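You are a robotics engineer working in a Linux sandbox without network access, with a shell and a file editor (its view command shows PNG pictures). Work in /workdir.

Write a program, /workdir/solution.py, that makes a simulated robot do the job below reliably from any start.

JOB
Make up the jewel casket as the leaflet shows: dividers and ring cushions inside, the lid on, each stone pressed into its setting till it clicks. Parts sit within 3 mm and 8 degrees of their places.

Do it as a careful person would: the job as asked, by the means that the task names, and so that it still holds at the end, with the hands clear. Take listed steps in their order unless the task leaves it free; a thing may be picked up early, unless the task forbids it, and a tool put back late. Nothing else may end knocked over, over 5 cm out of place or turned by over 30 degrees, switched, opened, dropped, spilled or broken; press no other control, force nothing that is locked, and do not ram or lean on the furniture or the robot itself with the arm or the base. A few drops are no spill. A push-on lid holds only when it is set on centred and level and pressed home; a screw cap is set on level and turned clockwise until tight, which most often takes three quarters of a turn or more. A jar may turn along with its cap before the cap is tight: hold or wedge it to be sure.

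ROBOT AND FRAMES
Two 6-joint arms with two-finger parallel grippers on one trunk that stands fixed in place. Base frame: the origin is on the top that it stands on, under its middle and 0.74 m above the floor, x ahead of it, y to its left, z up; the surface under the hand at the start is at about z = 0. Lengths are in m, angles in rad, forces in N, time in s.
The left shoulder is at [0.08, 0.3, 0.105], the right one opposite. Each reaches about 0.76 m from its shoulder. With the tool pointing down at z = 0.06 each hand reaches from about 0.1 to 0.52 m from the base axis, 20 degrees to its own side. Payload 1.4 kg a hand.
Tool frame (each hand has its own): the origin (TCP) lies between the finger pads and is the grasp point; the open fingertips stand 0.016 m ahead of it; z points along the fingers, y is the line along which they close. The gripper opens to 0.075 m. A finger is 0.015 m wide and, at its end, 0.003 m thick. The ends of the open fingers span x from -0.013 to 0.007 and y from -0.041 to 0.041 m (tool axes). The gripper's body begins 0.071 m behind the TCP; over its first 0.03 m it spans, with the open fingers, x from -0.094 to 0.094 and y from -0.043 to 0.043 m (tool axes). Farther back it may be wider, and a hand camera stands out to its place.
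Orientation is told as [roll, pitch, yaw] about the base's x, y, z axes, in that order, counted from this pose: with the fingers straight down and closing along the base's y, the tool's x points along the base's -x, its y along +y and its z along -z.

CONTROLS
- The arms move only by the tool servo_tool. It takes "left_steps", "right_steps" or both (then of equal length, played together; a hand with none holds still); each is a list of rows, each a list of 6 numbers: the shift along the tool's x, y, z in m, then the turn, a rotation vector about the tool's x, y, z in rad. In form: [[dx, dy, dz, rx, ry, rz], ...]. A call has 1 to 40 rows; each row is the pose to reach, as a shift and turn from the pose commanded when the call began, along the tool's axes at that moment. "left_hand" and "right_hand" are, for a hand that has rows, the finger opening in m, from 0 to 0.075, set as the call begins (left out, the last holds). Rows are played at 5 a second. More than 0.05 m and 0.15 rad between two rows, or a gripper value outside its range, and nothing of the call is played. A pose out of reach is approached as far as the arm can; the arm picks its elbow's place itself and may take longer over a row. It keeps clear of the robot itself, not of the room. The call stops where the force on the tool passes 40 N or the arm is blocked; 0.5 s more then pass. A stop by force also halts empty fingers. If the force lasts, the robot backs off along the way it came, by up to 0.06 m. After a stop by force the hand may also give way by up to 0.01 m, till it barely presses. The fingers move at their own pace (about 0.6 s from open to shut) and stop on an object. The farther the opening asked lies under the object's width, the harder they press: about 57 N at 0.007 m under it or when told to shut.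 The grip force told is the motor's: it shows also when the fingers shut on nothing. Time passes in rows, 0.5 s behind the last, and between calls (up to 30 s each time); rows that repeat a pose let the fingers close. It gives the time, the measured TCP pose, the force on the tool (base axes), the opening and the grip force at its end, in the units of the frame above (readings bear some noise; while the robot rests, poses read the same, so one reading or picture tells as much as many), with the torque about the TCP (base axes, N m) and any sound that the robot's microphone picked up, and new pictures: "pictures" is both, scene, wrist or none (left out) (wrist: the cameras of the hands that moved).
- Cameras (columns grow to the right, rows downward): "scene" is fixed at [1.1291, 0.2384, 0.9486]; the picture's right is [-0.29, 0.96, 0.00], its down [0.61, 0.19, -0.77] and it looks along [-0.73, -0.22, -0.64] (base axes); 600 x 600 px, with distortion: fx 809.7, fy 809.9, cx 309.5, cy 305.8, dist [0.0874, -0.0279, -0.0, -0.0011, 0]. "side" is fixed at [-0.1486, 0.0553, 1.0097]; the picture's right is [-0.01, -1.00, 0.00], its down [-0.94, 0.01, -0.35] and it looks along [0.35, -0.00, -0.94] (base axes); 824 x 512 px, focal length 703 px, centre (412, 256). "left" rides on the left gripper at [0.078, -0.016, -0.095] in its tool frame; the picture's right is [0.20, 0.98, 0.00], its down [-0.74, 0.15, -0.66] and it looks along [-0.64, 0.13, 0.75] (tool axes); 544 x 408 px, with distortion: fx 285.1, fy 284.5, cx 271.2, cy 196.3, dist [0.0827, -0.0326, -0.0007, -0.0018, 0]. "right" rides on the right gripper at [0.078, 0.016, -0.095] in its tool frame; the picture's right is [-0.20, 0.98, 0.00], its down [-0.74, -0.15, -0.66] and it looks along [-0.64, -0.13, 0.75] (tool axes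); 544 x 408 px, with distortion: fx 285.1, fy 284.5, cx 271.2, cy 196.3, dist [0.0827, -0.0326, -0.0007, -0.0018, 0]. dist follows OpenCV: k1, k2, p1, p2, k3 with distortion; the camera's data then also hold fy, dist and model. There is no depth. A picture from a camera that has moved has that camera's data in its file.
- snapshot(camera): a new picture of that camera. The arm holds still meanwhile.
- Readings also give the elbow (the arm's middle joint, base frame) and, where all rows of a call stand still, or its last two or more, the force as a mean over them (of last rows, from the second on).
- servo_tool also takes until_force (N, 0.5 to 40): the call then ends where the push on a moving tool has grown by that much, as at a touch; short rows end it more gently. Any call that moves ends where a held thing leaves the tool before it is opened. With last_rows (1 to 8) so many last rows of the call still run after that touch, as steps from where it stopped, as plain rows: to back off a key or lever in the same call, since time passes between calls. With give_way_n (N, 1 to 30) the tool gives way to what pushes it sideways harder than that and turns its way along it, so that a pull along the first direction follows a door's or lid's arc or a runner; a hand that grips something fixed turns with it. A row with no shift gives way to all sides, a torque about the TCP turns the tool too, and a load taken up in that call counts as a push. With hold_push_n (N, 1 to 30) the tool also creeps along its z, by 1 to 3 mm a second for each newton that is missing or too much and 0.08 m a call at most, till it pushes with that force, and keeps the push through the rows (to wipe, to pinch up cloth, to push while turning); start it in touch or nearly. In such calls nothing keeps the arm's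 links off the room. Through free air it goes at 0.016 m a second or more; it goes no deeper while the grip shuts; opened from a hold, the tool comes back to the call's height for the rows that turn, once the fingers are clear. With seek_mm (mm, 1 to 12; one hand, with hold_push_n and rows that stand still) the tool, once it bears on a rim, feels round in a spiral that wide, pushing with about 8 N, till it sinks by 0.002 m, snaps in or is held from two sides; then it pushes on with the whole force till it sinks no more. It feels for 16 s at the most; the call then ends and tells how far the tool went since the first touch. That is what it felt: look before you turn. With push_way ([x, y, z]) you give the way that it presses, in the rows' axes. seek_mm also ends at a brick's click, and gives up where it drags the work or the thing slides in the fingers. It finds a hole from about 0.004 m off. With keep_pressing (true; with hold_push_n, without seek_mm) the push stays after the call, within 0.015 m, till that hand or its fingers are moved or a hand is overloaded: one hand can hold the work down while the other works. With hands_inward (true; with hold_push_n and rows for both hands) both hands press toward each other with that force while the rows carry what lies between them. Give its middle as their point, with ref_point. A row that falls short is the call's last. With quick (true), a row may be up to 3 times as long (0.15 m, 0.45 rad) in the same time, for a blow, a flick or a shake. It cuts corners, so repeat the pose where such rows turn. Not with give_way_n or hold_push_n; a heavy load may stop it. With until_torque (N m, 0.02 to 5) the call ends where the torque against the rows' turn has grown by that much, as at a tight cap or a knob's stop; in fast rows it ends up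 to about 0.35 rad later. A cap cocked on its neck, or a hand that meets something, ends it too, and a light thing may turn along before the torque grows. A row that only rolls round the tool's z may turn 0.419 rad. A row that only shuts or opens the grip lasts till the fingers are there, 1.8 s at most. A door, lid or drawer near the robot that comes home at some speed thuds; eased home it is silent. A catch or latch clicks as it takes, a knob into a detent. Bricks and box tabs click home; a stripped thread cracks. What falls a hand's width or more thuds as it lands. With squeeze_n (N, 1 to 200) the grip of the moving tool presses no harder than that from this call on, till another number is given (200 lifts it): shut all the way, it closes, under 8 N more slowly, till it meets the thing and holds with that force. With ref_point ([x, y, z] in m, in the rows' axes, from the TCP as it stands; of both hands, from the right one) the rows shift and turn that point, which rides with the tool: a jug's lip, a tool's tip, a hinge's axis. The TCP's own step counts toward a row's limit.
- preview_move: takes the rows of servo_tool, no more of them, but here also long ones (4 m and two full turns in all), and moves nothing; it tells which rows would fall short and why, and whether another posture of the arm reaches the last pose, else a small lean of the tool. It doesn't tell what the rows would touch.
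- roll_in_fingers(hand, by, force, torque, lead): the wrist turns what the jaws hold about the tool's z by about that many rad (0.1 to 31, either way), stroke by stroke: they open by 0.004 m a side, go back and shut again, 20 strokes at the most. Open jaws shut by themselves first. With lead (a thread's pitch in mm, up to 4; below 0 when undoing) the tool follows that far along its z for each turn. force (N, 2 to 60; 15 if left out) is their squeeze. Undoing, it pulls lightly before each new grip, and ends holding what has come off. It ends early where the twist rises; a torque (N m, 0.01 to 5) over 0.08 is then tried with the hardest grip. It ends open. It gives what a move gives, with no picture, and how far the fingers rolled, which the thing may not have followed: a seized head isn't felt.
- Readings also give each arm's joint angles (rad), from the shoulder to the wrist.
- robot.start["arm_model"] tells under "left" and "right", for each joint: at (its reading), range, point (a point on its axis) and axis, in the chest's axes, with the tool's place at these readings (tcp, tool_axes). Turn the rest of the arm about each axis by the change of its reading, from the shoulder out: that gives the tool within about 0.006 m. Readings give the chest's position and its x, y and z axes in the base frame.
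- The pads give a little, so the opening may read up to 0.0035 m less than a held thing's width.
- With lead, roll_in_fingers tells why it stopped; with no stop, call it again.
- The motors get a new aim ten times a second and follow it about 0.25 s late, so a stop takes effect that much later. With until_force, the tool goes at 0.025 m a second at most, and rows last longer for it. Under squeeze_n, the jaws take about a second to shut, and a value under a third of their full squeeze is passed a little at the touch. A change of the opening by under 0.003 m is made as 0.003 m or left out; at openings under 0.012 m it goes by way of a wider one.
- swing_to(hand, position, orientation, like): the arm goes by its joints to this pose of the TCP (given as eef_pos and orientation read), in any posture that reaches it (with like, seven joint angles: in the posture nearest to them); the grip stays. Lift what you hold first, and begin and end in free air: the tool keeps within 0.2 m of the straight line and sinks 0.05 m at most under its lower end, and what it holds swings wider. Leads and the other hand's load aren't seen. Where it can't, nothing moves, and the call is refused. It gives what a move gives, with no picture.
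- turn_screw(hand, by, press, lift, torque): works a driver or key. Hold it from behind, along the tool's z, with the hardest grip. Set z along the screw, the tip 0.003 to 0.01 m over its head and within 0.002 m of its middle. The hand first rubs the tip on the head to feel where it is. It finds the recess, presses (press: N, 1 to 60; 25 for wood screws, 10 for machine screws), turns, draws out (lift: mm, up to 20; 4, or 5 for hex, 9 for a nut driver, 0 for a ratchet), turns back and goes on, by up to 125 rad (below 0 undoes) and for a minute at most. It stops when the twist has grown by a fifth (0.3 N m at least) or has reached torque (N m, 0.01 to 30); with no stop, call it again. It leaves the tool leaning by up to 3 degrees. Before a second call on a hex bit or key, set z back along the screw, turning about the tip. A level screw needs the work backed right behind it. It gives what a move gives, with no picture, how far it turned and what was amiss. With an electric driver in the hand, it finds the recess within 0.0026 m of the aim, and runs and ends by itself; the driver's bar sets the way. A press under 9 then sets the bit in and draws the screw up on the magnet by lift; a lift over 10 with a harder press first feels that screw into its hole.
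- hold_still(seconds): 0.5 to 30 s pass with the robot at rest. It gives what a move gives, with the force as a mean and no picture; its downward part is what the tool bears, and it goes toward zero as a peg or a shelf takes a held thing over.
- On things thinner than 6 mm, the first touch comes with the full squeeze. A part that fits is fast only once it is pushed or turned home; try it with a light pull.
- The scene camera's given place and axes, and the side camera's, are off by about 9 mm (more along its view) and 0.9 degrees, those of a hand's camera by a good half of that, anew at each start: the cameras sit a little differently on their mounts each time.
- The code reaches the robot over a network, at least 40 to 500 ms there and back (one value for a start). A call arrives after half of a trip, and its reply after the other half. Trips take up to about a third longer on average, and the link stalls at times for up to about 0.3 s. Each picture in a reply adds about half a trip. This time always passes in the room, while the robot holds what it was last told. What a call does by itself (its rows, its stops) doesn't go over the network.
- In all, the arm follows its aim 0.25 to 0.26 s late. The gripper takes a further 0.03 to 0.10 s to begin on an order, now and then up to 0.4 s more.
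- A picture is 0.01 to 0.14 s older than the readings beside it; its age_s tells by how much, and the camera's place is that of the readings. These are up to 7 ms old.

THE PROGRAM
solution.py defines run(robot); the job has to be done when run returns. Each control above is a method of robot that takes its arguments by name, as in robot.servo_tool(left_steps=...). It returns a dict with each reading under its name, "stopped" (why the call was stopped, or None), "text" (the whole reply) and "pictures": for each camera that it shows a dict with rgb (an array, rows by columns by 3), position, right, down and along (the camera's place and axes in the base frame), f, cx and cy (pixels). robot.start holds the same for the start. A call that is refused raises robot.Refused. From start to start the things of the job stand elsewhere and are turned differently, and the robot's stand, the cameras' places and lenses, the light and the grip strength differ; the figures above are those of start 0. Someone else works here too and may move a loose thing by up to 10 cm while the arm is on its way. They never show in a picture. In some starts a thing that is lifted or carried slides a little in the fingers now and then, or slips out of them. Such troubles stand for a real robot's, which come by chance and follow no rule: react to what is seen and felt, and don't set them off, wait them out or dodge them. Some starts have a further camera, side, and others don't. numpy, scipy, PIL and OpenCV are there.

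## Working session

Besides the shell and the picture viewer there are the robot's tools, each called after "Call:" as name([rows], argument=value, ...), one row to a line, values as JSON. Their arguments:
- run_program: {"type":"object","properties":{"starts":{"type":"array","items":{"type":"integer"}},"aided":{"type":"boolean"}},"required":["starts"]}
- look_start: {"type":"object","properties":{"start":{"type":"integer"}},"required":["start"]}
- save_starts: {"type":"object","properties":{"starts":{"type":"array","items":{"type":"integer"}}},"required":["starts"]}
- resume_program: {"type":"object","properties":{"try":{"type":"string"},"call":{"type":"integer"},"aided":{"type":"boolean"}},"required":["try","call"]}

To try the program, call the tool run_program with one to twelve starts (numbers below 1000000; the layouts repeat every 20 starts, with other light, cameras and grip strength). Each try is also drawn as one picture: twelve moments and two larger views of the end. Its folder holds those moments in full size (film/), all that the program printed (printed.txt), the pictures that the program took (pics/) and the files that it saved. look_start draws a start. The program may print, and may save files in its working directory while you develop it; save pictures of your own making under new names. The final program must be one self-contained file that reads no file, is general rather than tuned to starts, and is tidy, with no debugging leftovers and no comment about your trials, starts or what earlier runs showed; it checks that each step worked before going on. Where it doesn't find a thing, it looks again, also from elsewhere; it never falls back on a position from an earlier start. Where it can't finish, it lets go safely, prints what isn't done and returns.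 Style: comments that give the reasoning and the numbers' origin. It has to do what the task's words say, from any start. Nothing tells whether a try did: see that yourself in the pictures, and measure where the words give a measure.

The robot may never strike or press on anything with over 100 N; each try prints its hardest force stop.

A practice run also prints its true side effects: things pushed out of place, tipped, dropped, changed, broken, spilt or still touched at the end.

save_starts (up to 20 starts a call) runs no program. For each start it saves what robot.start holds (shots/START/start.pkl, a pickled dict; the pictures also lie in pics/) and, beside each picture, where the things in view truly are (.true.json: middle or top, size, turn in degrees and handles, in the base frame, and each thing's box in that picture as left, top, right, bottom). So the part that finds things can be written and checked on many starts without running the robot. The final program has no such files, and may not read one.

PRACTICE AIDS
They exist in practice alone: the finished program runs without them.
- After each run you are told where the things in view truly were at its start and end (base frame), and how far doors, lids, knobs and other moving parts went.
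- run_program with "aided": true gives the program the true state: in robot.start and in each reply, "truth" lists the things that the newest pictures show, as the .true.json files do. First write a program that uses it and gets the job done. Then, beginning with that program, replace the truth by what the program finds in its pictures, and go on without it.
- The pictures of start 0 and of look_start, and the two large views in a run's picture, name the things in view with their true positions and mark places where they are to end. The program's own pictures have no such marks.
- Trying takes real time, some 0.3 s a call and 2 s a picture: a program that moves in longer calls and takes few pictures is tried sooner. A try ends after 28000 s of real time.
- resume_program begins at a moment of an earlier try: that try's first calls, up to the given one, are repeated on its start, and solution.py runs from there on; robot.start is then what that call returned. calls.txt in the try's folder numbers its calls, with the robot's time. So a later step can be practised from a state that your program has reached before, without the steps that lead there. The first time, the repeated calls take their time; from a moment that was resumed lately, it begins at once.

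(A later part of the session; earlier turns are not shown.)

```bash
cd /workdir && cat src/60_bench* src/70_planner*
```

```text
# ---------------------------------------------------------------- the bench

TABLE_CELLS = np.array(list(itertools.product(np.arange(-0.28, 0.29, 0.02),
                                              np.arange(-0.54, 0.55, 0.02), [MAT_TOP])))


class Bench:
    """What is known of the bench and the things on it, and the looking that keeps it known."""

    def __init__(self, robot):
        self.arms = [Arm(robot, 'right'), Arm(robot, 'left')]
        self.casket = np.eye(4)  # it has about 1 mm of play in its frame
        self.lid = None  # the part, once it is on the casket
        self.leaflet = None
        self.parts = []
        self.glimpses = []  # what looked like a part, but was too far off or not wholly in view
        self.clips = []

    def loose(self, kind):
        return [part for part in self.parts if part.kind is kind and part.seat is None]

    def free_seats(self, kind):
        taken = [part.seat for part in self.parts if part.kind is kind]
        return [seat for seat in range(len(kind.seats)) if seat not in taken]

    def seat_pose(self, kind, seat):
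        return (self.lid.place if kind in STONES else self.casket) @ kind.seats[seat]

    def missing(self, kind):
        return sum(part.doubts < 1 for part in self.loose(kind)) < len(self.free_seats(kind))

    # ------------------------------------------------------------ what is in the way

    def furniture(self):
        """The tall things. Until the leaflet is located, it counts as wide and near."""
        things = [box(self.arms[0].calibration.base, radius, None, 0, top)  # the robot's mast
                  for radius, top in ((50, 45), (40, 95), (22, 1000))]
        for arm in self.arms:
            things += [box(pose(arm.foot), 40, None, 0, 60), box(pose(arm.foot), 55, None, 60, 160)]
        place, half = (flat(0.135, 0), 300) if self.leaflet is None else (self.leaflet, 215)
        easel = place @ pose(turn=(0, LEAFLET_LEAN, 0)) @ pose((0.1, 0, 0))
        workbench = flat(0, 0.78)  # stands on the table, 0.27 m beyond the end of the mat
        return things + [box(easel, 102, half, -100, LEAFLET_LENGTH / MM),
                         box(workbench, 600, 200, 0, 165)]

    def floors(self):
        """The level tops that a part may rest on."""
        inside = (box(self.lid.place, 68, 46.65, -28, 8.5) if self.lid
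                  else box(self.casket, 42, 64, 12, 16))
        return [TABLE_BOX, MAT_BOX, inside] + FRAME_BARS

    def walls(self):
        return four_walls(self.casket, 47, 69, 5, 46)

    def obstacles(self, but=None):
        """All that stands still, but for one part."""
        parts = [part for part in self.parts if part is not but and part.hold is None]
        return (self.furniture() + self.floors() + self.walls() + self.clips
                + [obstacle for part in parts for obstacle in part.obstacles()])

    # ------------------------------------------------------------ moving the arms about

    def park(self, arm):
        """Brings an arm out to its own side, clear of the other one and of the workbench."""
        outward = 1 if arm.side == 'left' else -1
        aside = np.clip(0.5 - abs(arm.foot[1]), 0, 0.1) if arm.placed else 0.05
        place = tool_pose(arm.foot + (FREE_RADIUS, outward * aside, 0.16), outward * aside * 6)
        if length(arm.tool[:3, 3] - place[:3, 3]) > 0.03:
            arm.swing(arm.posture(place), self.furniture() if self.leaflet is not None else [])

    def make_way(self, arm):
        for other in self.arms:
            if other is not arm:
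                self.park(other)

    def go(self, arm, target, **options):
        self.make_way(arm)
        arm.travel(target, self.furniture(), **options)

    # ------------------------------------------------------------ looking

    def look(self, arm):
        """Takes a picture and learns all that it can tell."""
        view = arm.picture()
        clear = view
        if arm.load is not None:
            arm.load.place = arm.tool @ arm.load.hold
            clear = view.without([arm.load.corners], 8)
        self._track(arm, clear)
        view.camera = clear.camera
        if arm.load is not None:
            arm.load.place = arm.tool @ arm.load.hold
        self._follow_casket(clear)
        self._follow_parts(clear)
        return view

    def alone(self, part, view):
        """The view without the part's twins, whose patches of colour might merge with its own."""
        return view.without([other.corners for other in self.parts
                             if other.kind is part.kind and other is not part], 2)

    def locate(self, part, views):
        neighbours = self.walls() + self.clips + [
            obstacle for other in self.parts if other is not part for obstacle in other.obstacles(0)]
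        return part.locate([self.alone(part, view) for view in views], self.floors(), neighbours)

    def _track(self, arm, view):
        """Corrects the arm's calibration by the outlines of the mat and the frame. Two thirds of
        them usually match; if fewer do, the calibration may be worse than it believes."""
        untouched = all(part.seat is None and part.hold is None for part in self.parts)
        marks = [MAT, FRAME] + ([OPENING] + RIBS if untouched else [])
        ahead = carry_twist(pose(-apply(arm.tool, (0, 0, 0.05))))[:3]

        def fit_within(doubt):
            pixels = np.sqrt(np.linalg.eigvalsh(ahead @ doubt @ ahead.T).max()) * view.focal[0] / 0.2
            reaches = [reach for reach in (20, 14, 10) if reach < 5 * pixels] + [6, 4, 3, 2, 2]
            return Fit([view], marks, np.eye(4), doubt, reaches, hidden_on_bench)

        fit = fit_within(arm.calibration.doubt(arm.angles))
        if fit.share < 0.6:
            wider = fit_within(arm.calibration.doubt(arm.angles) * 30)
            note('    wider', None, None, share=round(fit.share, 2), wider=round(wider.share, 2))  #D
            if wider.share > fit.share + 0.2:
                fit = wider
                arm.calibration.covariance *= 30
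        before = arm.tool  #D
        if fit.count > 30 and fit.share > 0.3:
            arm.calibration.correct(arm.angles, fit)
            view.camera = arm.tool @ arm.mount
        note('    track', arm, before, n=fit.count, share=round(fit.share, 2))  #D

    def _follow_casket(self, view):
        """Fits the casket, or the lid on it, to this very view. What is left of the calibration's
        error then shifts hand and target alike."""
        covariance = spread((MM, MM, 0.4 * MM), np.array([0.15, 0.15, 0.6]) * DEG)
        fitted = [part for part in self.parts if part.seat is not None]
        if length(view.eye) > 0.3:
            return
        if self.lid:
            stones = [part.corners for part in fitted if part.kind in STONES]
            guess = level(self.lid.place, LID.seats[0][2, 3])
            fit = Fit([view.without(stones, 2)], BEZELS, guess, covariance, (5, 3, 2, 2))
        else:
            fit = Fit([view], [OPENING] + RIBS, level(self.casket, 0), covariance, (5, 3, 2, 2),
                      hidden_on_bench)
        note('    casket', None, None, lid=bool(self.lid), n=fit.count, share=round(fit.share, 2), at=to_twist(fit.place) * np.r_[[1e3] * 3, [1 / DEG] * 3])  #D
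        if fit.count < 40 or fit.share < 0.35:
            return
        if self.lid:
            self.lid.place = fit.place
        else:
            self.casket = fit.place
        for part in fitted:
            if part is not self.lid and (part.kind in STONES) == bool(self.lid):
                part.place = self.seat_pose(part.kind, part.seat)

    def _follow_parts(self, view):
        """Keeps the list of loose parts true, since someone may move them."""
        floors, screens = self.floors(), self.walls() + self.furniture()
        for part in [part for part in self.parts if part.seat is None and part.hold is None]:
            if part.follow(view, floors):
                part.misses = 0
            elif part.share_in_sight(view, self.obstacles(part)) > 0.8:
                part.misses += 2 if length(part.middle - view.eye) < 0.22 else 1
                if part.misses >= 2:
                    note('    lost', None, None, kind=part.kind.name, at=part.middle * 1e3)  #D
                    self.parts.remove(part)
        spotted = [part for kind in [CUSHION] + STONES if self.free_seats(kind)
                   for part in spot_lumps(view, kind, floors)]
        if any(self.missing(kind) for kind in DIVIDERS):
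            spotted += spot_dividers(view)
        if self.missing(LID):
            spotted += spot_lid(view)
        for part in spotted:
            if self._known(part, view) or any(screen.hides(part.middle, view.eye, 3 * MM)
                                              for screen in screens):
                continue
            if part.whole and part.confirm(view, floors):
                note('    new', None, None, kind=part.kind.name, at=part.middle * 1e3)  #D
                self._add(part)
            elif self._unexplained(part):
                note('    glimpse', None, None, kind=part.kind.name, at=part.middle * 1e3)  #D
                self.glimpses.append(part)

    def _unexplained(self, glimpse):
        return self.missing(glimpse.kind) and all(
            obstacle.distance(glimpse.middle) > 12 * MM
            for part in self.parts for obstacle in part.obstacles())

    def _known(self, part, view):
        """Whether what was spotted is a known part, or a mere reflection or shadow on one."""
        ray = unit(part.middle - view.eye)
        for other in self.parts:
            beside = length(np.cross(other.middle - view.eye, ray))
            if other.kind is part.kind and beside < min(other.kind.radius, 0.02) + 5 * MM:
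                return True
            if (isinstance(part, Lump) and other.kind is not LID
                    and other.obstacles()[0].hides(part.middle, view.eye)):
                return True
        return False

    def _add(self, part):
        part.doubts = 0.0 if self.missing(part.kind) else 0.9  # one too many, unless one was moved
        self.parts.append(part)
        if part.kind in DIVIDERS:  # it stands in two clips, which stay behind
            self.clips += [box(part.place @ flat(end * (part.kind.size[0] - 10 * MM), 0), 7, 8.5, 0, 8)
                           for end in (-1, 1)]

    # ------------------------------------------------------------ searching

    def _place(self, arm, view):
        """If a view shows the whole casket, the arm works in the bench frame from then on.
        Gives whether it does, and else where a part of the casket was glimpsed."""
        place, share = spot_casket(view, (0.3, 0))
        fit = Fit([view], [OPENING, FRAME], place, spread(0.01, 0.08), (14, 10, 7, 5, 3),
                  hidden_on_bench)
        if share > 0.6 and fit.share > 0.5:
            middle = apply(fit.place, UP * 0.03)
            arm.calibration.base = inverse(flat(*middle[:2], 0, yaw_of(fit.place)))
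            arm.placed = True
            view.camera = arm.tool @ arm.mount
            self._track(arm, view)
            arm.balance_colours(view)
        return arm.placed, [place[:3, 3]] if share > 0.15 else []

    def _find_casket(self, arm):
        """Looks for the casket, at first in the base frame."""
        # Both arms have to reach it, so it stands near the middle line, about 0.3 m ahead.
        guesses = ([apply(inverse(other.calibration.base), (0, 0, 0))
                    for other in self.arms if other.placed]
                   + [np.array([0.29, y, 0]) for y in (-0.07, 0.08, -0.22, 0.22)])
        for _ in range(9):
            angles = arm.aim_at(guesses.pop(0), 0.17) if guesses else None
            if angles is None:
                continue
            arm.swing(angles, [], gap=WIDE_OPEN)
            view = arm.picture()
            placed, hints = self._place(arm, view)
            if placed:
                return view
            guesses = hints + guesses
        raise Trouble(f'the {arm.side} camera did not find the casket')

    def _chances(self, view, points=TABLE_CELLS, size=15 * MM):
        """For each point, the chance that a view finds a part of this half length there. It has to
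        show it whole. Up to 0.27 m away, nine in ten are recognised; at 0.37 m, hardly any."""
        around = points + np.c_[oval(size, size, 6), np.zeros(6)][:, None]
        shown = view.shows(view.project(around), 10).all(0)
        for screen in [CASKET_BOX] + self.furniture():
            shown[shown] = ~screen.hides(points[shown], view.eye, 8 * MM)
        return shown * np.clip(9 * (0.37 - length(points - view.eye)), 0, 0.9)

    def _stands(self):
        """Postures all over the bench to look from, each with its arm and the view it would give."""
        furniture = self.furniture()
        for arm in self.arms:
            blank, hand = arm.blank_view(), arm.hand()
            for x, y, roll in itertools.product((-0.2, -0.13, -0.06, 0.02, 0.1),
                                                np.arange(-0.4, 0.41, 0.1), (-1.3, 0, 1.3)):
                aim = np.array([x, y, 0])
                angles = arm.aim_at(aim, 0.16, roll) if 0.13 < length(aim - arm.foot) < 0.46 else None
                if angles is not None and clearance(arm.calibration.tool(angles), hand, furniture) > 0.02:
                    view = copy.copy(blank)
                    view.camera = arm.calibration.tool(angles) @ arm.mount
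                    yield arm, angles, view

    def _roam(self, weights):
        """Moves one hand at a time to where it shows a glimpsed part, or else the most of what is
        still unseen, and yields its arm. The weights tell how much each cell of the table matters."""
        stands, arm = list(self._stands()), None
        chances = [self._chances(view) for _, _, view in stands]
        weights = weights * np.all([thing.distance(TABLE_CELLS) > 0 for thing in self.furniture()], 0)
        while stands:
            gains = np.array(chances) @ weights / weights.sum()
            self.glimpses = [part for part in self.glimpses if self._unexplained(part)]
            if self.glimpses:
                part = self.glimpses.pop()
                gains += [self._chances(view, part.middle[None], part.kind.size[0])[0] * 5
                          for _, _, view in stands]
            best = np.argmax(gains * [1.5 if other is arm else 1 for other, _, _ in stands])
            arm, angles, _ = stands.pop(best)
            weights = weights * (1 - chances.pop(best))
            self.make_way(arm)
            arm.swing(angles, self.furniture(), gap=WIDE_OPEN)
            yield arm

    def survey(self):
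        """Locates the casket, the leaflet and, as far as possible, every part."""
        views = []
        for arm in self.arms:
            views.append(self._find_casket(arm))
            self.park(arm)
        stops = self._roam(0.05 + (np.abs(TABLE_CELLS[:, :2]) < (0.2, 0.4)).all(1))
        for arm in itertools.islice(stops, 8):
            views.append(arm.picture())
            self._track(arm, views[-1])
        self.leaflet = spot_leaflet(views)
        for view in views:
            self._follow_parts(view)
        for _ in range(14):
            if any(self.missing(kind) for kind in KIT):
                self.look(next(stops))

    def search(self, kind, near):
        """Looks for a part that is not where it was, from there outward. With others of its kind
        at hand, the search is only to learn whether it lies in their way, and ends sooner."""
        stops = self._roam(1 / (0.1 + length(TABLE_CELLS - near)) ** 3)
        for _ in range(5 if self.loose(kind) else 24):
            if self.missing(kind):
                self.look(next(stops))
        if not self.loose(kind):
            raise Trouble(f'no {kind.name} is to be seen')


# ---------------------------------------------------------------- choosing grips and places

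MOST_LEAN = 43 * DEG  # beyond it, the gripper's body reaches as low as the fingertips
SPARES = (16 * MM, 7 * MM)  # how much wider than a part the fingers open: if there is room, if not
RELEASE = 6 * MM  # how much wider they open to let go
HOVER = 30 * MM  # the height over a part or a seat from which the hand takes its aim

Pick = collections.namedtuple('Pick', 'score arm tool width gap direct lean')
Put = collections.namedtuple('Put', 'tool seat turn')


def lean_in(hold):
    """The angle between the fingers and the upright of the part that they hold."""
    return np.arccos(np.clip(-hold[..., 2, 2], -1, 1))


def release_height(kind, hold):
    """How high over its seat a part is let go. The fingers find no room beside a cushion, so
    they stay 2 mm over the dividers, and it falls the rest of the way."""
    tips = apply(inverse(hold), [(7 * MM, 0, FINGERTIP), (-5 * MM, 0, FINGERTIP)])[..., 2].min(-1)
    return (LONG_DIVIDER.size[2] + 2 * MM - tips) * (kind is CUSHION)


class Planner:
    """Chooses the arm, the grip and the place. A part that one grip cannot bring home, because it
    lies on its side or out of one arm's reach, is set down on the mat on its way."""

    def __init__(self, bench):
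        self.bench = bench

    @staticmethod
    def rate(arm, tools, gap, lead, obstacles):
        """Rates tool poses up to 1, by the room that the joints and the hand have left, and
        as -inf where they have too little, there or a lead higher up."""
        scores = np.full(len(tools), -np.inf)
        index = np.flatnonzero(tools[:, 2, 2] < -np.cos(MOST_LEAN))
        if len(index):
            margins = np.minimum(*(arm.reach(raised(tools[index], up), gap)[1] for up in (0, lead)))
            index, margins = index[margins > LIMIT_MARGIN], margins[margins > LIMIT_MARGIN]
        if len(index):
            hand = arm.hand(gap)
            tips = apply(tools[index], (0, 0, FINGERTIP))[:, 2].min()
            # Heights are known best, so the fingertips may come closer to what lies below them.
            below = clearance(tools[index], hand, [o for o in obstacles if o.top < tips], 2 * MM)
            beside = clearance(tools[index], hand, [o for o in obstacles if o.top >= tips], 8 * MM)
            quality = np.min([margins / 0.15, beside / (8 * MM), np.minimum(below / (2 * MM) + 0.2, 1)], 0)
            scores[index] = np.where(np.minimum(below, beside) > 0.8 * MM, quality, -np.inf)
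        return scores

    def _rate_puts(self, arm, part, holds, widths):
        """Tool poses and their scores for each hold, free seat and turn of the part."""
        kind, bench = part.kind, self.bench
        seats = bench.free_seats(kind)
        goals = np.array([bench.seat_pose(kind, seat) for seat in seats])[:, None] @ kind.turns
        holds = holds[:, None, None]
        tools = raised(goals @ inverse(holds), release_height(kind, holds))
        scores = self.rate(arm, tools.reshape(-1, 4, 4), max(widths) + RELEASE, kind.lead,
                           bench.obstacles(part)).reshape(tools.shape[:3])
        # The lid's pinch is weak against twisting, and the others' against a push from aside.
        scores[lean_in(holds[:, 0, 0]) > 25 * DEG] = -np.inf
        return tools, scores, seats

    def put(self, arm, part):
        """The best way to a seat with the part held as it is, or None."""
        if abs(part.hold[1, 2]) > np.sin(6 * DEG):
            return None
        tools, scores, seats = self._rate_puts(arm, part, part.hold[None], [arm.gap + MM])
        seat, turn = np.unravel_index(scores.argmax(), scores.shape[1:])
        if not np.isfinite(scores.max()):
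            return None
        return Put(tools[0, seat, turn], seats[seat], part.kind.turns[turn])

    def prospects(self, part):
        """For each arm and grip, the score of the best way to a seat."""
        grips = part.kind.grips
        fine = [k for k, grip_ in enumerate(grips) if not grip_.rough and lean_in(grip_.pose) < 25 * DEG]
        holds = inverse(np.array([grips[k].pose for k in fine]))
        prospects = {arm: np.full(len(grips), -np.inf) for arm in self.bench.arms}
        for arm in self.bench.arms:
            scores = self._rate_puts(arm, part, holds, [grips[k].width for k in fine])[1]
            prospects[arm][fine] = scores.max((1, 2))
        return prospects

    def pick(self, part, prospects, place=None, shunned=()):
        """The best way to take a part where it lies or would lie, or None. Ways like the shunned
        picks, which have failed, come last."""
        kind, obstacles = part.kind, self.bench.obstacles(part)
        place = part.place if place is None else place
        poses, widths, _, faults = (np.array(column) for column in zip(*kind.grips))
        picks = []
        for arm, spare, width in itertools.product(self.bench.arms, SPARES, set(widths)):
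            if length(place[:3, 3] - arm.foot) > 0.62:
                continue
            own = np.tile(np.flatnonzero(widths == width), len(kind.turns))
            tools = place @ np.repeat(kind.turns, (widths == width).sum(), 0) @ poses[own]
            scores = self.rate(arm, tools, width + spare, 12 * MM, obstacles)
            direct = np.isfinite(prospects[arm][own])
            scores = np.where(direct, np.minimum(scores, prospects[arm][own]) + 3, scores)
            scores -= faults[own] + 0.3 * (spare < SPARES[0])
            scores -= 0.12 * np.minimum(angle_between(arm.tool, tools), 1)  # saves turning about
            for failed in shunned:
                scores -= 2 * (failed.arm is arm) * (angle_between(failed.tool, tools) < 20 * DEG)
            k = scores.argmax()
            picks.append(Pick(scores[k], arm, tools[k], width, width + spare, direct[k],
                              lean_in(poses[own[k]])))
        best = max(picks, key=lambda pick: pick.score, default=None)
        return best if best and np.isfinite(best.score) else None

    def _free_spots(self, part, arms):
        """Places on the mat with room for a part, those that both arms reach easily first."""
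        spots = np.array(list(itertools.product(np.arange(-0.1, 0.101, 0.02),
                                                np.arange(-0.28, 0.281, 0.02), [MAT_TOP + 5 * MM])))
        reach = length(part.kind.size[:2])
        room = np.min([obstacle.distance(spots) for obstacle in self.bench.obstacles(part)
                       if obstacle.top > MAT_TOP + MM], 0) - reach
        inside = (MAT_HALF - np.abs(spots[:, :2])).min(1) - reach
        strain = np.max([np.abs(length(spots - arm.foot) - 0.28) for arm in arms], 0)
        order = np.argsort(strain - 2 * np.minimum(room, 0.04))
        return [spots[k] * (1, 1, 0) for k in order if room[k] > 8 * MM and inside[k] > 0]

    def stop(self, arm, part):
        """The tool pose at which to set the held part down so that its next grip is a better one.

        Let go with up to 32 degrees of tilt, a stone or cushion falls on its foot (it tips over at
        about 45). If the hand cannot lean far enough for that, the part is laid on its side.
        """
        kind, prospects = part.kind, self.prospects(part)
        finishers = [other for other in self.bench.arms if np.isfinite(prospects[other]).any()]
        pitches = np.arange(-42, 43, 3) * DEG
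        tilts = tilt_of(np.array([tool_pose((0, 0, 0), 0, pitch) for pitch in pitches]) @ part.hold)
        costs = np.where(tilts < (32 if len(kind.rests) > 1 else 6) * DEG, tilts,
                         1 + np.abs(tilts - 90 * DEG) if len(kind.rests) > 1 else np.inf)
        turned = np.array([[tool_pose((0, 0, 0), yaw, pitch) for pitch in pitches]
                           for yaw in np.arange(0, 360, 20) * DEG]).reshape(-1, 4, 4)
        costs, held = np.tile(costs, len(turned) // len(pitches)), turned @ part.hold
        shifts = -apply(held, kind.middle)
        shifts[:, 2] = MAT_TOP - apply(held, kind.corners)[..., 2].min(1)
        helper = arm if arm in finishers or not finishers else finishers[0]
        options, obstacles = [], self.bench.obstacles(part)
        for spot in self._free_spots(part, [arm, helper])[:40:2]:
            tools = pose(spot + shifts) @ turned
            scores = self.rate(arm, tools, arm.gap + RELEASE + MM, 8 * MM, obstacles) / 6 - costs
            for k in np.argsort(-scores)[:12:3]:
                if not np.isfinite(scores[k]):
                    break
                lying = tools[k] @ part.hold
                upright = costs[k] < 1
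                rest = flat(*spot[:2], MAT_TOP, yaw_of(lying)) if upright else lying
                pick = self.pick(part, prospects, rest)
                if pick:
                    good = pick.direct if upright else pick.lean < 66 * DEG
                    options.append((scores[k] + good + 0.2 * min(pick.score - 3 * pick.direct, 0.5), tools[k]))
                    if good and upright and pick.score > 3.3 and scores[k] + costs.min() > -0.25:
                        return tools[k]
            if len(options) >= 24:
                break
        return max(options, key=lambda option: option[0])[1] if options else None

    def touch(self, arm, part, gap):
        """The tool pose that sets the fingertips on the middle of a seated part's top. On a divider
        they stand beside the crossing, and crosswise, since they would slide off its edge."""
        top, along = apply(part.place, UP * part.kind.size[2]), part.place[:3, 0] * (part.kind in DIVIDERS)
        tools = np.array([tool_pose(top + along * side * MM, yaw, pitch) for side in (-11, 11)
                          for yaw in np.arange(0, 360, 15) * DEG for pitch in np.arange(-24, 25, 6) * DEG])
        tools = pose(tools[:, :3, 3] - apply(tools, (MM, 0, FINGERTIP))) @ tools
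        tools = raised(tools, top[2] - apply(tools, arm.hand(gap))[..., 2].min(1))
        others = [thing for thing in self.bench.obstacles(part) if thing.top > top[2] + 4 * MM]
        scores = (self.rate(arm, tools, gap, 12 * MM, others) - 3 * lean_in(tools)
                  + 2 * np.minimum(np.abs(tools[:, :3, 1] @ along), 0.75)
                  - angle_between(arm.tool, tools) / 4 - 5 * length(tools[:, :3, 3] - arm.tool[:3, 3]))
        if not np.isfinite(scores.max()):
            raise Trouble('the fingers cannot get at its top')
        return tools[scores.argmax()]

    def side_view(self, arm, part, eyes, elevation=33 * DEG):
        """A tool pose from which the camera sees a part close, from low down, and from another side
        than the given eyes do. Outlines from two sides tell how the part lies."""
        obstacles, others = self.bench.obstacles(), self.bench.obstacles(part)
        tools = np.array([pose(part.middle, UP * yaw) @ tool_pose((-back, 0, height), 0, pitch)
                          for yaw in np.arange(0, 360, 20) * DEG for back in (0, 0.03)
                          for height in (0.04, 0.06, 0.085)
                          for pitch in np.array([-34, -20, 0, 20]) * DEG])
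        scores = self.rate(arm, tools, WIDE_OPEN, 0, obstacles)
        scores[clearance(tools, arm.hand(), obstacles) < 0.012] = -np.inf
        view = arm.blank_view()
        for k in np.flatnonzero(np.isfinite(scores)):
            view.camera = tools[k] @ arm.mount
            sight = view.eye - part.middle
            apart = min([length(unit(sight) - unit(eye - part.middle)) for eye in eyes] + [0.85])
            scores[k] = (scores[k] / 2 + apart - abs(np.arcsin(unit(sight)[2]) - elevation)
                         - 3 * length(sight) + 2 * part.share_in_sight(view, others))
        if not np.isfinite(scores.max()):
            raise Trouble(f'no camera gets near the {part.kind.name}')
        return tools[scores.argmax()]
```

```bash
cd /workdir && cat dev/lg.py dev/trace.py dev/full.py dev/x5.py dev/tr.sh; ls runs | tail -30; cat dev/press.py
```

```text
from common import *
def load_log(run):
    L,V,O=pickle.load(open(f'/workdir/runs/{run}/log.pkl','rb')); return L,V,O
def rgb(p): return cv2.imdecode(p['rgb'],1) if p['rgb'].ndim!=3 else p['rgb']
def history(L,side):
    """per call: index, commanded joint angles, read joint angles"""
    st=L[0][2]; ch=Chain(st['arm_model'][side],np.array(st['chest position']))
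    def read(o):
        rough=np.array(o[side+'_joint angles'])[JOINTS]; return ch.solve(readpose(o,side),rough)[0]
    q=read(st); C=ch.forward(q)[0]; out=[(0,q,q)]; qc=q
    for i,(n,k,o,_) in enumerate(L):
        if side+'_steps' not in k: continue
        C=C@from_twist(np.array(k[side+'_steps'][-1])); q=read(o)
        if o['stopped']: C=ch.forward(q)[0]
        qc=ch.solve(C,q)[0]; out.append((i,qc,q))
    return ch,out
KINDS={k.name:k for k in KIT}
def view_of(L,V,i):
    (h,p),=L[i][2]['pictures'].items(); p=dict(p,rgb=rgb(p)); d=V.get(i)
    v=View(p,d['gain'] if d else np.ones(3))
    if d:
        v.camera=d['camera']; v=v.without([apply(d['tool'],c) for c in [s.corners for s in finger_solids(d['gap'])]+[HAND_FACE]],3)
    return v
def truth(L,O,i,name=''):
    return [(t['name'],np.round((np.array(t['centre'])-O)*1e3).astype(int).tolist(),t['yaw'],t['tilt']) for t in L[i][2].get('truth',[]) if name in t['name']]


import pickle, traceback, time
np.set_printoptions(suppress=True,linewidth=250,precision=1,floatmode='fixed')
class Logged:
    def __init__(s,r): s.r=r; s.start=r.start; s.Refused=r.Refused; s.log=[('start',{},r.start,'')]; s.tag=''; s.truth=r.start.get('truth'); s.origin=None
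    def __getattr__(s,n):
        def f(**k):
            o=getattr(s.r,n)(**k); s.log.append((n,k,o,s.tag))
            if o.get('pictures') and 'truth' in o: s.truth=o['truth']
            if o.get('stopped') or o.get('heard'): note('!!',None,None,stopped=o.get('stopped'),heard=o.get('heard'))
            return o
        return f
def note(tag,arm,target,**k):
    s='%4d %s'%(len(LOG.log)-1,tag)
    if arm is not None:
        t=arm.tool; s+=' %s d%s r%s'%(arm.side[0],(t[:3,3]-target[:3,3])*1e3,to_twist(t@inverse(target))[3:]/DEG)
        if tag.startswith('      '): s+=' F%s'%np.array(arm.reply[arm.side+'_ft_force'])
        else: s+=' at%s'%np.round(t[:3,3]*1e3).astype(int)
    p=k.pop('part',None)
    if p is not None:
        s+=' est%s y%.0f t%.0f'%(p.middle*1e3,yaw_of(p.place)/DEG,tilt_of(p.place)/DEG)
        T=[t for t in LOG.truth or [] if p.kind.name in t['name']]
        if T and LOG.origin is not None:
            t=min(T,key=lambda t:length(t['centre']-LOG.origin-p.middle)); s+=' true%s y%.0f t%.0f'%(np.round((t['centre']-LOG.origin)*1e3).astype(int),t['yaw'],t['tilt'])
    TRACE.write(s+''.join(' %s=%s'%i for i in k.items())+'\n'); TRACE.flush()
_print=print
def print(*a):
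    note('** '+' '.join(map(str,a)),None,None)
    if 'fitted' not in str(a[0]) or 'Stopped' in str(a[0]): _print(len(LOG.log)-1,*a)
_look=Bench.look
def _logged_look(s,arm):
    v=_look(s,arm); VIEWS[len(LOG.log)-1]=dict(side=arm.side,camera=v.camera,tool=arm.tool,gap=arm.gap,gain=arm.gain,parts=[(p.kind.name,p.place,p.hold,p.seat) for p in s.parts],casket=s.casket); return v
Bench.look=_logged_look
_run=run
def run(robot):
    global LOG,TRACE,VIEWS
    LOG=Logged(robot); t=time.process_time(); TRACE=open('trace.txt','w'); VIEWS={}
    L=[u for u in robot.start.get('truth') or [] if 'long' in u['name']]
    if L: LOG.origin=np.array(L[0]['centre'])+[.085,-.2,-.023]
    try: experiment(LOG)
    except Exception: _print(" | ".join(l.strip() for l in traceback.format_exc().splitlines() if l.startswith("  File") or not l.startswith(" "))[-330:])
    _print('calls',len(LOG.log),'pics',sum(len(l[2].get('pictures') or ()) for l in LOG.log),'cpu %.0f'%(time.process_time()-t))
    import cv2
    for l in LOG.log:
        for h,p in (l[2].get('pictures') or {}).items(): p.pop('rgb',None) if h in('scene','side') else p.update(rgb=cv2.imencode('.png',p['rgb'])[1])
    pickle.dump((LOG.log,VIEWS,LOG.origin),open('log.pkl','wb'))
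experiment=_run
# full job, but the first press of every second stone is too weak, so that the top press is exercised
_ptc=Job._press_till_click; CNT=[0]
def _weak(arm,goal,most):
    if most==23:
        CNT[0]+=1
        if CNT[0]%3: most=3
    _ptc(arm,goal,most)
Job._press_till_click=staticmethod(_weak)
experiment=_run
#!/bin/bash
# tr.sh RUN [from to] [level]: level 0 = steps only, 1 = + looks, 2 = everything
f=/workdir/runs/$1/trace.txt; a=${2:-0}; b=${3:-99999}; l=${4:-0}
awk -v a=$a -v b=$b -v l=$l '{n=$1+0; if(n<a||n>b) next; s=substr($0,6); match(s,/^ */); d=RLENGTH; if(l==0&&d>=4) next; if(l==1&&(d>=6||s~/track|casket lid/)) next; print}' $f | sed 's/  */ /g; s/\[ /[/g; s/ aside=\[0.0 0.0 0.0\]//; s/stopped=None //' | cut -c1-190
016_start20
016_start22
016_start23
016_start24
016_start26
016_start27
016_start30
016_start31
016_start32
016_start35
016_start38
016_start39
017_start20
018_start20
018_start22
018_start24
018_start26
018_start27
018_start30
018_start31
018_start32
018_start35
018_start38
018_start39
019_start6
020_start10
020_start11
020_start7
020_start9
021_start12
import sys,glob,re,numpy as np
np.set_printoptions(suppress=True,linewidth=200,precision=1,floatmode='fixed')
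R=[]
for pat in sys.argv[1:]:
  for f in sorted(glob.glob(f'/workdir/runs/{pat}*/trace.txt')):
    cur=None
    for l in open(f):
        g=lambda k:np.array([float(x) for x in re.search(k+r'\[(.*?)\]',l).group(1).split()])
        t=l[5:]
        if t.startswith('take'): kind=l.split('kind=')[1][:4]
        if t.startswith('  pick'): lean=int(l.split('lean=')[1].split()[0])
        if t.startswith('  closed'): dz=g(' d')[2]; first=True
        if t.startswith('put') and first and kind in('turq','carn','lapi','amet'): cur=dict(id=f.split('/')[3][1:3]+'/'+f.split('/')[3][9:]+':'+l.split()[0],kind=kind,dz=dz,lean=lean,P=[],ok=None); first=False
        if cur and t.startswith('  hold') and 'true[' in l: cur['e']=g('est')-g('true')
        if cur and t.startswith('      press'):
            cur['P'].append(np.r_[g(' d'),g(' F')[2]])
            if 'snap' in l: cur['ok']=True
        if cur and (cur['ok'] or 'no click' in t or len(cur['P'])>=5): R.append(cur); cur=None
R.sort(key=lambda r:r['dz'])
ok=[r for r in R if r['ok']]
print(len(R),'presses',len(ok),'ok; dz of ok',np.percentile([r['dz'] for r in ok],[0,10,50,90,100]),'F at click',np.percentile([r['P'][-1][3] for r in ok],[0,10,50,90,100]),'z at click',np.percentile([r['P'][-1][2] for r in ok],[0,10,50,90,100]))
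for r in R:
    if not r['ok'] or (r['dz']<-1.3 and len(sys.argv)>3): print('ok' if r['ok'] else 'NO',r['id'],r['kind'],'dz',r['dz'],'lean',r['lean'],'e',r.get('e'),'first',r['P'][0][:3],'z',np.array(r['P'])[:,2],'F',r['P'][-1][3])
```

```bash
cd /workdir && cat src/50_parts*
```

```text
# ---------------------------------------------------------------- the parts of the kit
# A part's own frame has its origin in the middle of its foot, and x along its length.

BEZEL_TOP, KNOB_TOP = 11.8, 29.8  # mm over the lid's foot

# The tool's pose in the part's frame, the width between the pads, whether the part has to be set
# down and taken anew before it can go in, and how much worse it is than the ideal grip.
Grip = collections.namedtuple('Grip', 'pose width rough fault')


def grip(point, depth, width, azimuth=0, lean=0, roll=0, rough=False, fault=0.0):
    """A grip whose fingertips reach some depth past a point (mm and degrees). Leaning turns the
    hand about the line along which it closes, so the pads still lie flat; rolling does not."""
    turned = (pose(np.multiply(point, MM), UP * azimuth * DEG) @ pose(turn=(0, lean * DEG, 0))
              @ pose(turn=(roll * DEG, 0, 0)))
    return Grip(turned @ tool_pose(UP * (FINGERTIP - depth * MM)), width * MM, rough or roll != 0,
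                fault + abs(lean) / 60 + abs(roll) / 30 + 0.3 * rough)


def stone_grips(corners, turns):
    """Upright, the tips end 5.7 mm over the stone's foot: on its girdle, yet above the setting.
    From the side or from below they only have to get past its middle. Only a grip across the
    flats is exact; the others serve to get a stone out of a tight place or on to its foot."""
    grips = []
    for azimuth in range(0, 360 // turns, 15):
        width = round(np.ptp(apply(flat(0, 0, 0, -azimuth * DEG), corners)[:, 1]) / MM)
        square = azimuth % 90 == 0
        grips += [grip((0, 0, 7), depth, width, azimuth, lean, roll, azimuth != 0,
                       0.1 * (abs(lean) > 20 and depth < 2) + 0.3 * (not square))
                  for lean in range(-180, 180, 6 if square else 18)
                  for depth in ([max(1.3 - abs(lean) / 10, 0.4)] if abs(lean) < 20 else [1.3, 3.5])
                  for roll in ((0, -12, 12, -22, 22) if square and lean % 18 == 0 else [0])]
    return grips


def cushion_grips():
    """End to end, by the upper half: the fingers then stay above the dividers."""
    return [grip((0, 0, 11), 0, across, azimuth, lean, roll, azimuth == 0)
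            for azimuth, across in ((90, 39), (0, 36)) for lean in range(-180, 180, 6)
            for roll in (0, -10, 10, -20, 20, -30, 30)]


def divider_grips(ideal):
    """Deep, so that the divider does not pivot, and beside its middle, where the other one
    crosses. The ideal place is given along the tool's x, which points toward the camera."""
    return [grip((x, 0, 22), 14, 3, lean=lean, fault=abs(x - ideal) / 60)
            for x in (-22, -12, 12, 22) for lean in range(-24, 25, 6)]


def knob_grips():
    return [grip((0, 0, 22), 4.5, 21, azimuth, lean)
            for azimuth in range(0, 180, 15) for lean in range(-18, 19, 6)]


class Kind:
    """A kind of part. Its seats are (x, y, z, yaw) in mm and degrees, in the frame of the casket or
    of the lid. It looks the same after 1 / turns of a full turn. The last stretch of its way in,
    the lead, has to be straight down. Tilted by one of the rests, it can lie on a level top."""

    def __init__(self, name, corners, seats, turns, grips, lead, rests=(0,), marks=None,
                 squeeze=200):
        self.name, self.corners, self.grips = name, corners, grips
        self.marks, self.squeeze = marks, squeeze
        self.seats = [flat(x * MM, y * MM, z * MM, yaw * DEG) for x, y, z, yaw in seats]
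        self.turns = flat(0, 0, 0, np.arange(turns) * 2 * np.pi / turns)
        self.lead, self.rests = lead * MM, np.array(rests) * DEG
        self.size = corners.max(0)  # half length, half width and height
        self.middle = UP * self.size[2] / 2
        self.radius = np.median(length(corners - self.middle))
        self.round = turns > 4


def divider(name, half, seats, ideal):
    corners = block(-half, half, -1.5, 1.5, 0, 22)
    return Kind(name, corners, seats, 2, divider_grips(ideal), 33, marks=[Solid(corners, 'divider')])


def stone(name, corners, settings, turns, rests=(0, 90, 135), top=BEZEL_TOP):
    """A seated stone's foot lies 2.8 mm under the top of its bezel."""
    return Kind(name, corners, [(x, y, top - 2.8, 0) for x, y in settings], turns,
                stone_grips(corners, turns), 6, rests)


def bezel(shape, middle, top=BEZEL_TOP):
    return Solid(stack((shape + middle, top - 3.3), (shape + middle, top)), 'gold')


CORNER_SETTINGS = list(itertools.product((-50, 50), (-29, 29)))
OVAL_SETTINGS, SQUARE_SETTINGS = [(0, -30), (0, 30)], [(-36, 0), (36, 0)]
BEZELS = ([bezel(oval(8.6, 8.6), middle) for middle in CORNER_SETTINGS]
          + [bezel(oval(12.56, 8.6), middle) for middle in OVAL_SETTINGS]
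          + [bezel(cut_square(8.63, 2.4), middle) for middle in SQUARE_SETTINGS]
          + [bezel(oval(9.5, 9.5), (0, 0), KNOB_TOP)])

LONG_DIVIDER = divider('long divider', 63.5, [(0, 0, 16, 90)], -12)
SHORT_DIVIDER = divider('short divider', 41.5, [(0, -22, 16, 0), (0, 22, 16, 0)], 12)
CUSHION = Kind('cushion', rounded_block(19.2, 17.55, 19.6, 4.1),
               [(-20.2, 0, 16, 90), (20.2, 0, 16, 90)], 2, cushion_grips(), 22, (0, 90, 180),
               squeeze=20)  # narrows the foam by 4 mm, which eases it between the dividers
LID = Kind('lid', np.vstack([block(-68, 68, -46.65, 46.65, 0, 8.5), BEZELS[-1].corners]),
           [(0, 0, 40, 90)], 2, knob_grips(), 10, marks=BEZELS)
TURQUOISE = stone('turquoise', cabochon(6.85, 6.85), CORNER_SETTINGS, 24)
CARNELIAN = stone('carnelian', cabochon(11, 6.9), OVAL_SETTINGS, 2)
LAPIS = stone('lapis', stack((cut_square(7.08, 1.85), 0), (cut_square(7.08, 1.85), 8.8),
                             (cut_square(3.1, 0.8), 14)), SQUARE_SETTINGS, 4, (0, 90, 135, 180))
AMETHYST = stone('amethyst', cabochon(7.95, 7.95), [(0, 0)], 24, top=KNOB_TOP)
DIVIDERS = [LONG_DIVIDER, SHORT_DIVIDER]
STONES = [TURQUOISE, CARNELIAN, LAPIS, AMETHYST]
KIT = DIVIDERS + [CUSHION, LID] + STONES  # in the leaflet's order


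def turned_spread(frame, shift, turn):
    """A covariance given along the tool's axes, for the axes of a pose in the tool frame."""
    turning = np.kron(np.eye(2), frame[:3, :3])
    return turning.T @ spread(shift, turn) @ turning


class Part:
    """One part, and where it is believed to be."""

    def __init__(self, kind, place, whole=True):
        self.kind, self.place = kind, place
        self.whole = whole  # whether all of it was in view when it was spotted
        self.hold = None  # its pose in the tool frame, while a hand has it
        self.seat = None  # its number among the kind's seats, once it is fitted
        self.misses = 0  # the views in a row that should have shown it and did not
        self.seen_from = np.inf  # the distance of the view that placed it
        self.sure = True  # which way up it lies
        self.doubts = 0.0  # whether it is real: 1 for each time that it could not be taken

    @property
    def middle(self):
        return apply(self.place, self.kind.middle)

    @property
    def corners(self):
        return apply(self.place, self.kind.corners)

    def obstacles(self, doubt=2):
        """Loose parts count as 2 mm larger, since some have only been seen from afar."""
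        a, b, height = self.kind.size / MM + (doubt if self.seat is None else 0.5)
        if self.kind is LID:
            return [box(self.place, a, b, 0, BEZEL_TOP), box(self.place, 11, None, 0, KNOB_TOP)]
        return [box(self.place, a, None if self.kind.round else b, 0, height)]

    def share_in_sight(self, view, obstacles):
        """How much of it a view has to show, if it is still there."""
        points = self.middle + (self.corners - self.middle)[::1 + len(self.kind.corners) // 20] * 0.8
        shown = view.shows(view.project(points), 8) & (length(points - view.eye) < 0.3)
        for obstacle in obstacles:
            if shown.any() and obstacle.top > self.middle[2]:
                shown &= ~obstacle.hides(points, view.eye)
        return shown.mean()


class Panel(Part):
    """The lid or a divider: flat parts, which are found by the edges of their marks."""

    def _fit(self, views, guess, covariance, reaches):
        fit = Fit(views, self.kind.marks, guess, covariance, reaches, slack=0.4 * MM)
        fit.place = pose(fit.shifts[-1]) @ fit.place  # as the last view has it
        return fit

    def _upright_fit(self, views, height, reaches):
        return self._fit(views, level(self.place, height),
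                         spread((4 * MM, 4 * MM, 0.3 * MM), np.array([0.2, 0.2, 4]) * DEG), reaches)

    def locate(self, views, floors, neighbours=(), reaches=(8, 5, 3, 2, 2)):
        """Fits its pose to some views, as standing on a floor unless they clearly say otherwise.
        Gives whether it was found."""
        height = min((floor.top for floor in floors), key=lambda top: abs(top - self.place[2, 3]))
        fit = self._upright_fit(views, height, reaches)
        if fit.quality < 0.55:
            free = self._fit(views, self.place, spread(4 * MM, 5 * DEG), reaches)
            fit = free if free.quality > fit.quality + 0.15 else fit
        if len(views) > 1: note('    locate', None, None, kind=self.kind.name, tilt=round(tilt_of(fit.place) / DEG, 1), n=fit.count, share=round(fit.share, 2), q=round(fit.quality, 2))  #D
        if fit.count > 25 and fit.share > 0.45:
            self.place = fit.place
            return True
        return False

    def follow(self, view, floors):
        """Whether a view shows it. Only views about as near as the best so far move it."""
        distance, before = length(self.middle - view.eye), self.place
        if distance > 0.33 or not self.locate([view], floors):
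            return False
        if distance > 1.2 * self.seen_from:
            self.place = before
        self.seen_from = min(self.seen_from, distance)
        return True

    def confirm(self, view, floors):
        """Whether what was spotted in a view is truly such a part."""
        self.seen_from = length(self.middle - view.eye)
        return self.locate([view], floors, reaches=(14, 10, 7, 5, 3, 2, 2))

    def in_hand(self, view, tool):
        """Its pose in the tool frame as a view shows it, or None. The pads fix all but the
        slide and the pivot between them; the lid's round knob can also spin and tip."""
        turn = (3, 5, 3) if self.kind is LID else (0.3, 3, 0.15)
        covariance = turned_spread(self.hold, np.array([2, 0.3, 2]) * MM, np.array(turn) * DEG)
        fit = self._fit([view], tool @ self.hold, covariance, (12, 8, 5, 3, 2, 2))
        note('    in hand', None, None, n=fit.count, share=round(fit.share, 2), q=round(fit.quality, 2))  #D
        return inverse(tool) @ fit.place if fit.count > 20 and fit.share > 0.4 else None


class Lump(Part):
    """A stone or a cushion, found by its colour. It may lie any way up."""

    def blob_in(self, view):
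        size = self.kind.radius / length(self.middle - view.eye)
        blobs = [blob for blob in find_blobs(view, self.kind.name)
                 if blob.miss(self.middle) < self.kind.size[0] + 5 * MM
                 and (blob.vivid or 0.7 < blob.radius / size < 1.3)]
        return min(blobs, key=lambda blob: blob.miss(self.middle), default=None)

    def follow(self, view, floors):
        """Whether a view shows it. Only steep views about as near as the best so far move it."""
        blob, distance = self.blob_in(view), length(self.middle - view.eye)
        if (blob and blob.whole > 0.8 and blob.ray[2] < -0.7 and distance < 1.2 * self.seen_from
                and blob.radius * distance < 1.35 * self.kind.radius):  # else two have merged
            self.place = pose(blob.at_height(self.middle[2]) - self.middle) @ self.place
            self.seen_from = min(self.seen_from, distance)
        return blob is not None

    confirm = follow

    def _guesses(self, middles, tilts):
        """Poses with these middles and tilts, tipped every way over each of its sides."""
        spins = [0] if self.kind.round else range(0, 360 // len(self.kind.turns), 90)
        return [pose(middle, UP * azimuth * DEG) @ pose(turn=(0, tilt, 0))
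                @ pose(-self.kind.middle, UP * spin * DEG)
                for middle in middles for tilt in tilts for spin in spins
                for azimuth in (range(0, 360, 45) if 0 < tilt < np.pi else [0, 30, 60])]

    def _unlikeliness(self, places, floors, neighbours):
        """What poses cost beyond their fit. Any pose but the upright one is charged 12, about what
        it gains on the outlines by having more freedom. A pose is charged 45 more if it would fall:
        it has to lie at rest on the floor under its middle, or else lean on something."""
        kind = self.kind
        skin = apply(places, np.vstack([kind.corners * (scale, scale, 1) for scale in (1, 0.5, 0)]))
        lowest, tilts = skin[..., 2].min(1), tilt_of(places)
        below = apply(places, kind.middle) * (1, 1, 0) + np.outer(lowest, UP)
        borne = np.any([(np.abs(floor.top - lowest) < 2 * MM) & (floor.distance(below) < 2 * MM)
                        for floor in floors], 0)
        resting = borne & (np.abs(tilts[:, None] - kind.rests).min(1) < 5 * DEG)
        gaps = np.min([np.where(thing.top > lowest + 3 * MM, thing.distance(skin).min(1), np.inf)
                       for thing in floors + neighbours
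                       if thing.distance(self.middle) < 3 * kind.radius or thing is floors[0]], 0)
        possible = (resting | (gaps < 2.5 * MM) & (tilts > 5 * DEG)) & (gaps > -4 * MM)
        return 12 * (tilts > DEG) + 45 * ~possible + 20 * (kind is CUSHION) * (tilts > 60 * DEG)

    def _bare_foot(self, place, blob):
        """Whether the foot, in this pose, faces the eye and is evenly shaded there, as a flat face
        is. An outline hardly tells the top from the foot."""
        if unit(place[:3, 3] - blob.eye) @ place[:3, 2] < 0.35:
            return False
        rings = np.vstack([oval(*self.kind.size[:2] * scale, 12) for scale in (0.2, 0.45, 0.7)])
        shades = blob.view.sample(blob.view.project(apply(place, np.c_[rings, np.zeros(36)]))[None])
        return shades.sum(2).std() < 0.08 * shades.sum(2).mean()

    def locate(self, views, floors, neighbours):
        """Fits its pose to some close views, starting from every way it might lie. Gives whether
        it was found; it is sure if no pose with another side up fits nearly as well."""
        kind, blobs = self.kind, [self.blob_in(view) for view in views]
        if blobs[-1] is None:
            return False
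        middle = crossing([blob for blob in blobs if blob], self.middle)
        blobs = [blob.before(floors, middle) for blob in blobs if blob]
        if blobs[-1].whole < 0.25:
            return False
        blobs = [blob for blob in blobs if blob.whole >= 0.25]
        heights = np.unique([floor.top for floor in floors if floor.distance(middle) < 4 * kind.radius]
                            + [0])
        middles = [middle] if len(blobs) > 1 else [blobs[0].at_height(height + kind.middle[2])
                                                   for height in heights]
        fits = [fit_blobs(kind.corners, blobs, self._guesses(middles, tilts), spread(5 * MM, turn), heights)
                for tilts, turn in ((kind.rests, (0.002, 0.002, 0.5)), (np.array([30, 140]) * DEG, 0.4))]
        places, costs = (np.concatenate(column) for column in zip(*fits))
        costs += self._unlikeliness(places, floors, neighbours)
        costs -= [15 * sum(self._bare_foot(place, blob) for blob in blobs) for place in places]
        place = places[costs.argmin()]
        rival = costs[places[:, :3, 2] @ place[:3, 2] < np.cos(25 * DEG)].min()
        note('    locate', None, None, kind=self.kind.name, planes=[len(b.normals) for b in blobs], cost=round(costs.min()), margin=round(rival - costs.min()), tilt=round(tilt_of(place) / DEG))  #D
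        if costs.min() > 3 * sum(len(blob.normals) for blob in blobs) + 20:
            return False
        if kind.round and tilt_of(place) > 5 * DEG:  # lets its y, where the pads go, lie level
            place = place @ flat(0, 0, 0, np.arctan2(place[2, 1], place[2, 0]))
        self.place, self.sure = place, rival > costs.min() + 15
        return True

    def in_hand(self, view, tool):
        """Its pose in the tool frame as a view shows it, or None."""
        blob = self.blob_in(view)
        if blob is None or len(blob.normals) < 5:
            return None
        turn = (12, 8, 6) if self.kind is CUSHION else (1, 3, 1)
        covariance = turned_spread(inverse(tool), np.array([1.5, 0.2, 1]) * MM, np.array(turn) * DEG)
        places, costs = fit_blobs(self.kind.corners, [blob], [tool @ self.hold], covariance)
        note('    in hand', None, None, planes=len(blob.normals), cost=round(costs[0]))  #D
        return inverse(tool) @ places[0]


# ---------------------------------------------------------------- spotting parts in a view

def spot_lumps(view, kind, floors):
    """A part for each plump patch that has the kind's colour, and its size if it rests on a floor."""
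    for blob in find_blobs(view, kind.name):
        if not blob.vivid or blob.whole < 0.6 or blob.fill < 0.75 or blob.ray[2] > -0.3:
            continue
        found = []
        for floor in floors:
            middle = blob.at_height(floor.top + kind.middle[2])
            radius = blob.radius * length(middle - view.eye)
            if (floor.distance(middle - kind.middle) < kind.size[1]
                    and all(other.distance(middle) > 0 and not other.hides(middle, view.eye)
                            for other in floors)):
                found.append((abs(np.log(radius / kind.radius)), middle))
        error, middle = min(found, key=lambda entry: entry[0], default=(np.inf, None))
        if error < 0.3 and length(middle - view.eye) < 0.4:
            view.spot = blob, error  #D
            yield Lump(kind, pose(middle - kind.middle))


def spot_dividers(view):
    """A part for each long, narrow piece of wood on the mat."""
    step = 1.5 * MM
    colours, valid, points = view.plan(MAT_TOP + 11 * MM, (0, 0), MAT_HALF + 0.02, step)
    behind = view.eye + (points - view.eye) * (view.eye[2] - MAT_TOP) / (view.eye[2] - points[..., 2:])
    wood = (valid & (redness(colours) > 0.15) & (blueness(colours) < -0.15)
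            & (np.abs(behind[..., :2]) < MAT_HALF - 3 * MM).all(-1)
            & ~FRAME_BOX.hides(behind, view.eye, 3 * MM) & ~CASKET_BOX.hides(behind, view.eye, 3 * MM))
    count, labels = cv2.connectedComponents(wood.astype(np.uint8))
    cut_off = labels[cv2.dilate((~valid).astype(np.uint8), np.ones((3, 3))) > 0]
    for label in np.flatnonzero(np.bincount(labels.ravel())[1:] > 80) + 1:
        cells = points[labels == label]
        axis = np.linalg.eigh(np.cov(cells.T))[1][:, -1]
        along, across = (cells - cells.mean(0)) @ axis, (cells - cells.mean(0)) @ np.cross(UP, axis)
        # Seen aslant, a divider's height adds to its length.
        ray = cells.mean(0) - view.eye
        half = (np.ptp(along) - abs(ray @ axis / ray[2]) * 18 * MM) / 2
        middle = cells.mean(0) + axis * (along.max() + along.min()) / 2
        for kind in DIVIDERS:
            least = 12 * MM if label in cut_off else kind.size[0] - 8 * MM
            if least < half < kind.size[0] + 8 * MM and across.std() < min(15 * MM, along.std() / 2):
                yield Panel(kind, flat(*middle[:2], MAT_TOP, np.arctan2(axis[1], axis[0])),
                            label not in cut_off)


def spot_lid(view):
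    """A part for the place where gold lies most like the lid's bezels."""
    step = 2.5 * MM
    colours, valid, points = view.plan(MAT_TOP + 7 * MM, view.eye, (0.3, 0.3), step)
    gold = np.clip((-blueness(colours) - 0.2 - np.abs(redness(colours) - 0.1)) / 0.2, 0, 1)

    def pattern(yaw):
        x, y = turned_grid(0.085, step, yaw)
        rings = np.any([np.hypot(x / MM - u, y / MM - v) < 9
                        for u, v in CORNER_SETTINGS + OVAL_SETTINGS + SQUARE_SETTINGS], 0)
        plate = (np.abs(x) < 62 * MM) & (np.abs(y) < 41 * MM) & (np.hypot(x, y) > 20 * MM) & ~rings
        return (rings / rings.sum() - plate / plate.sum()).astype(np.float32)

    score, cell, yaw = best_pattern_match(gold, valid, pattern, np.arange(0, 180, 5) * DEG)
    if score > 0.15:
        yield Panel(LID, flat(*points[cell][:2], MAT_TOP - 4 * MM, yaw))
```

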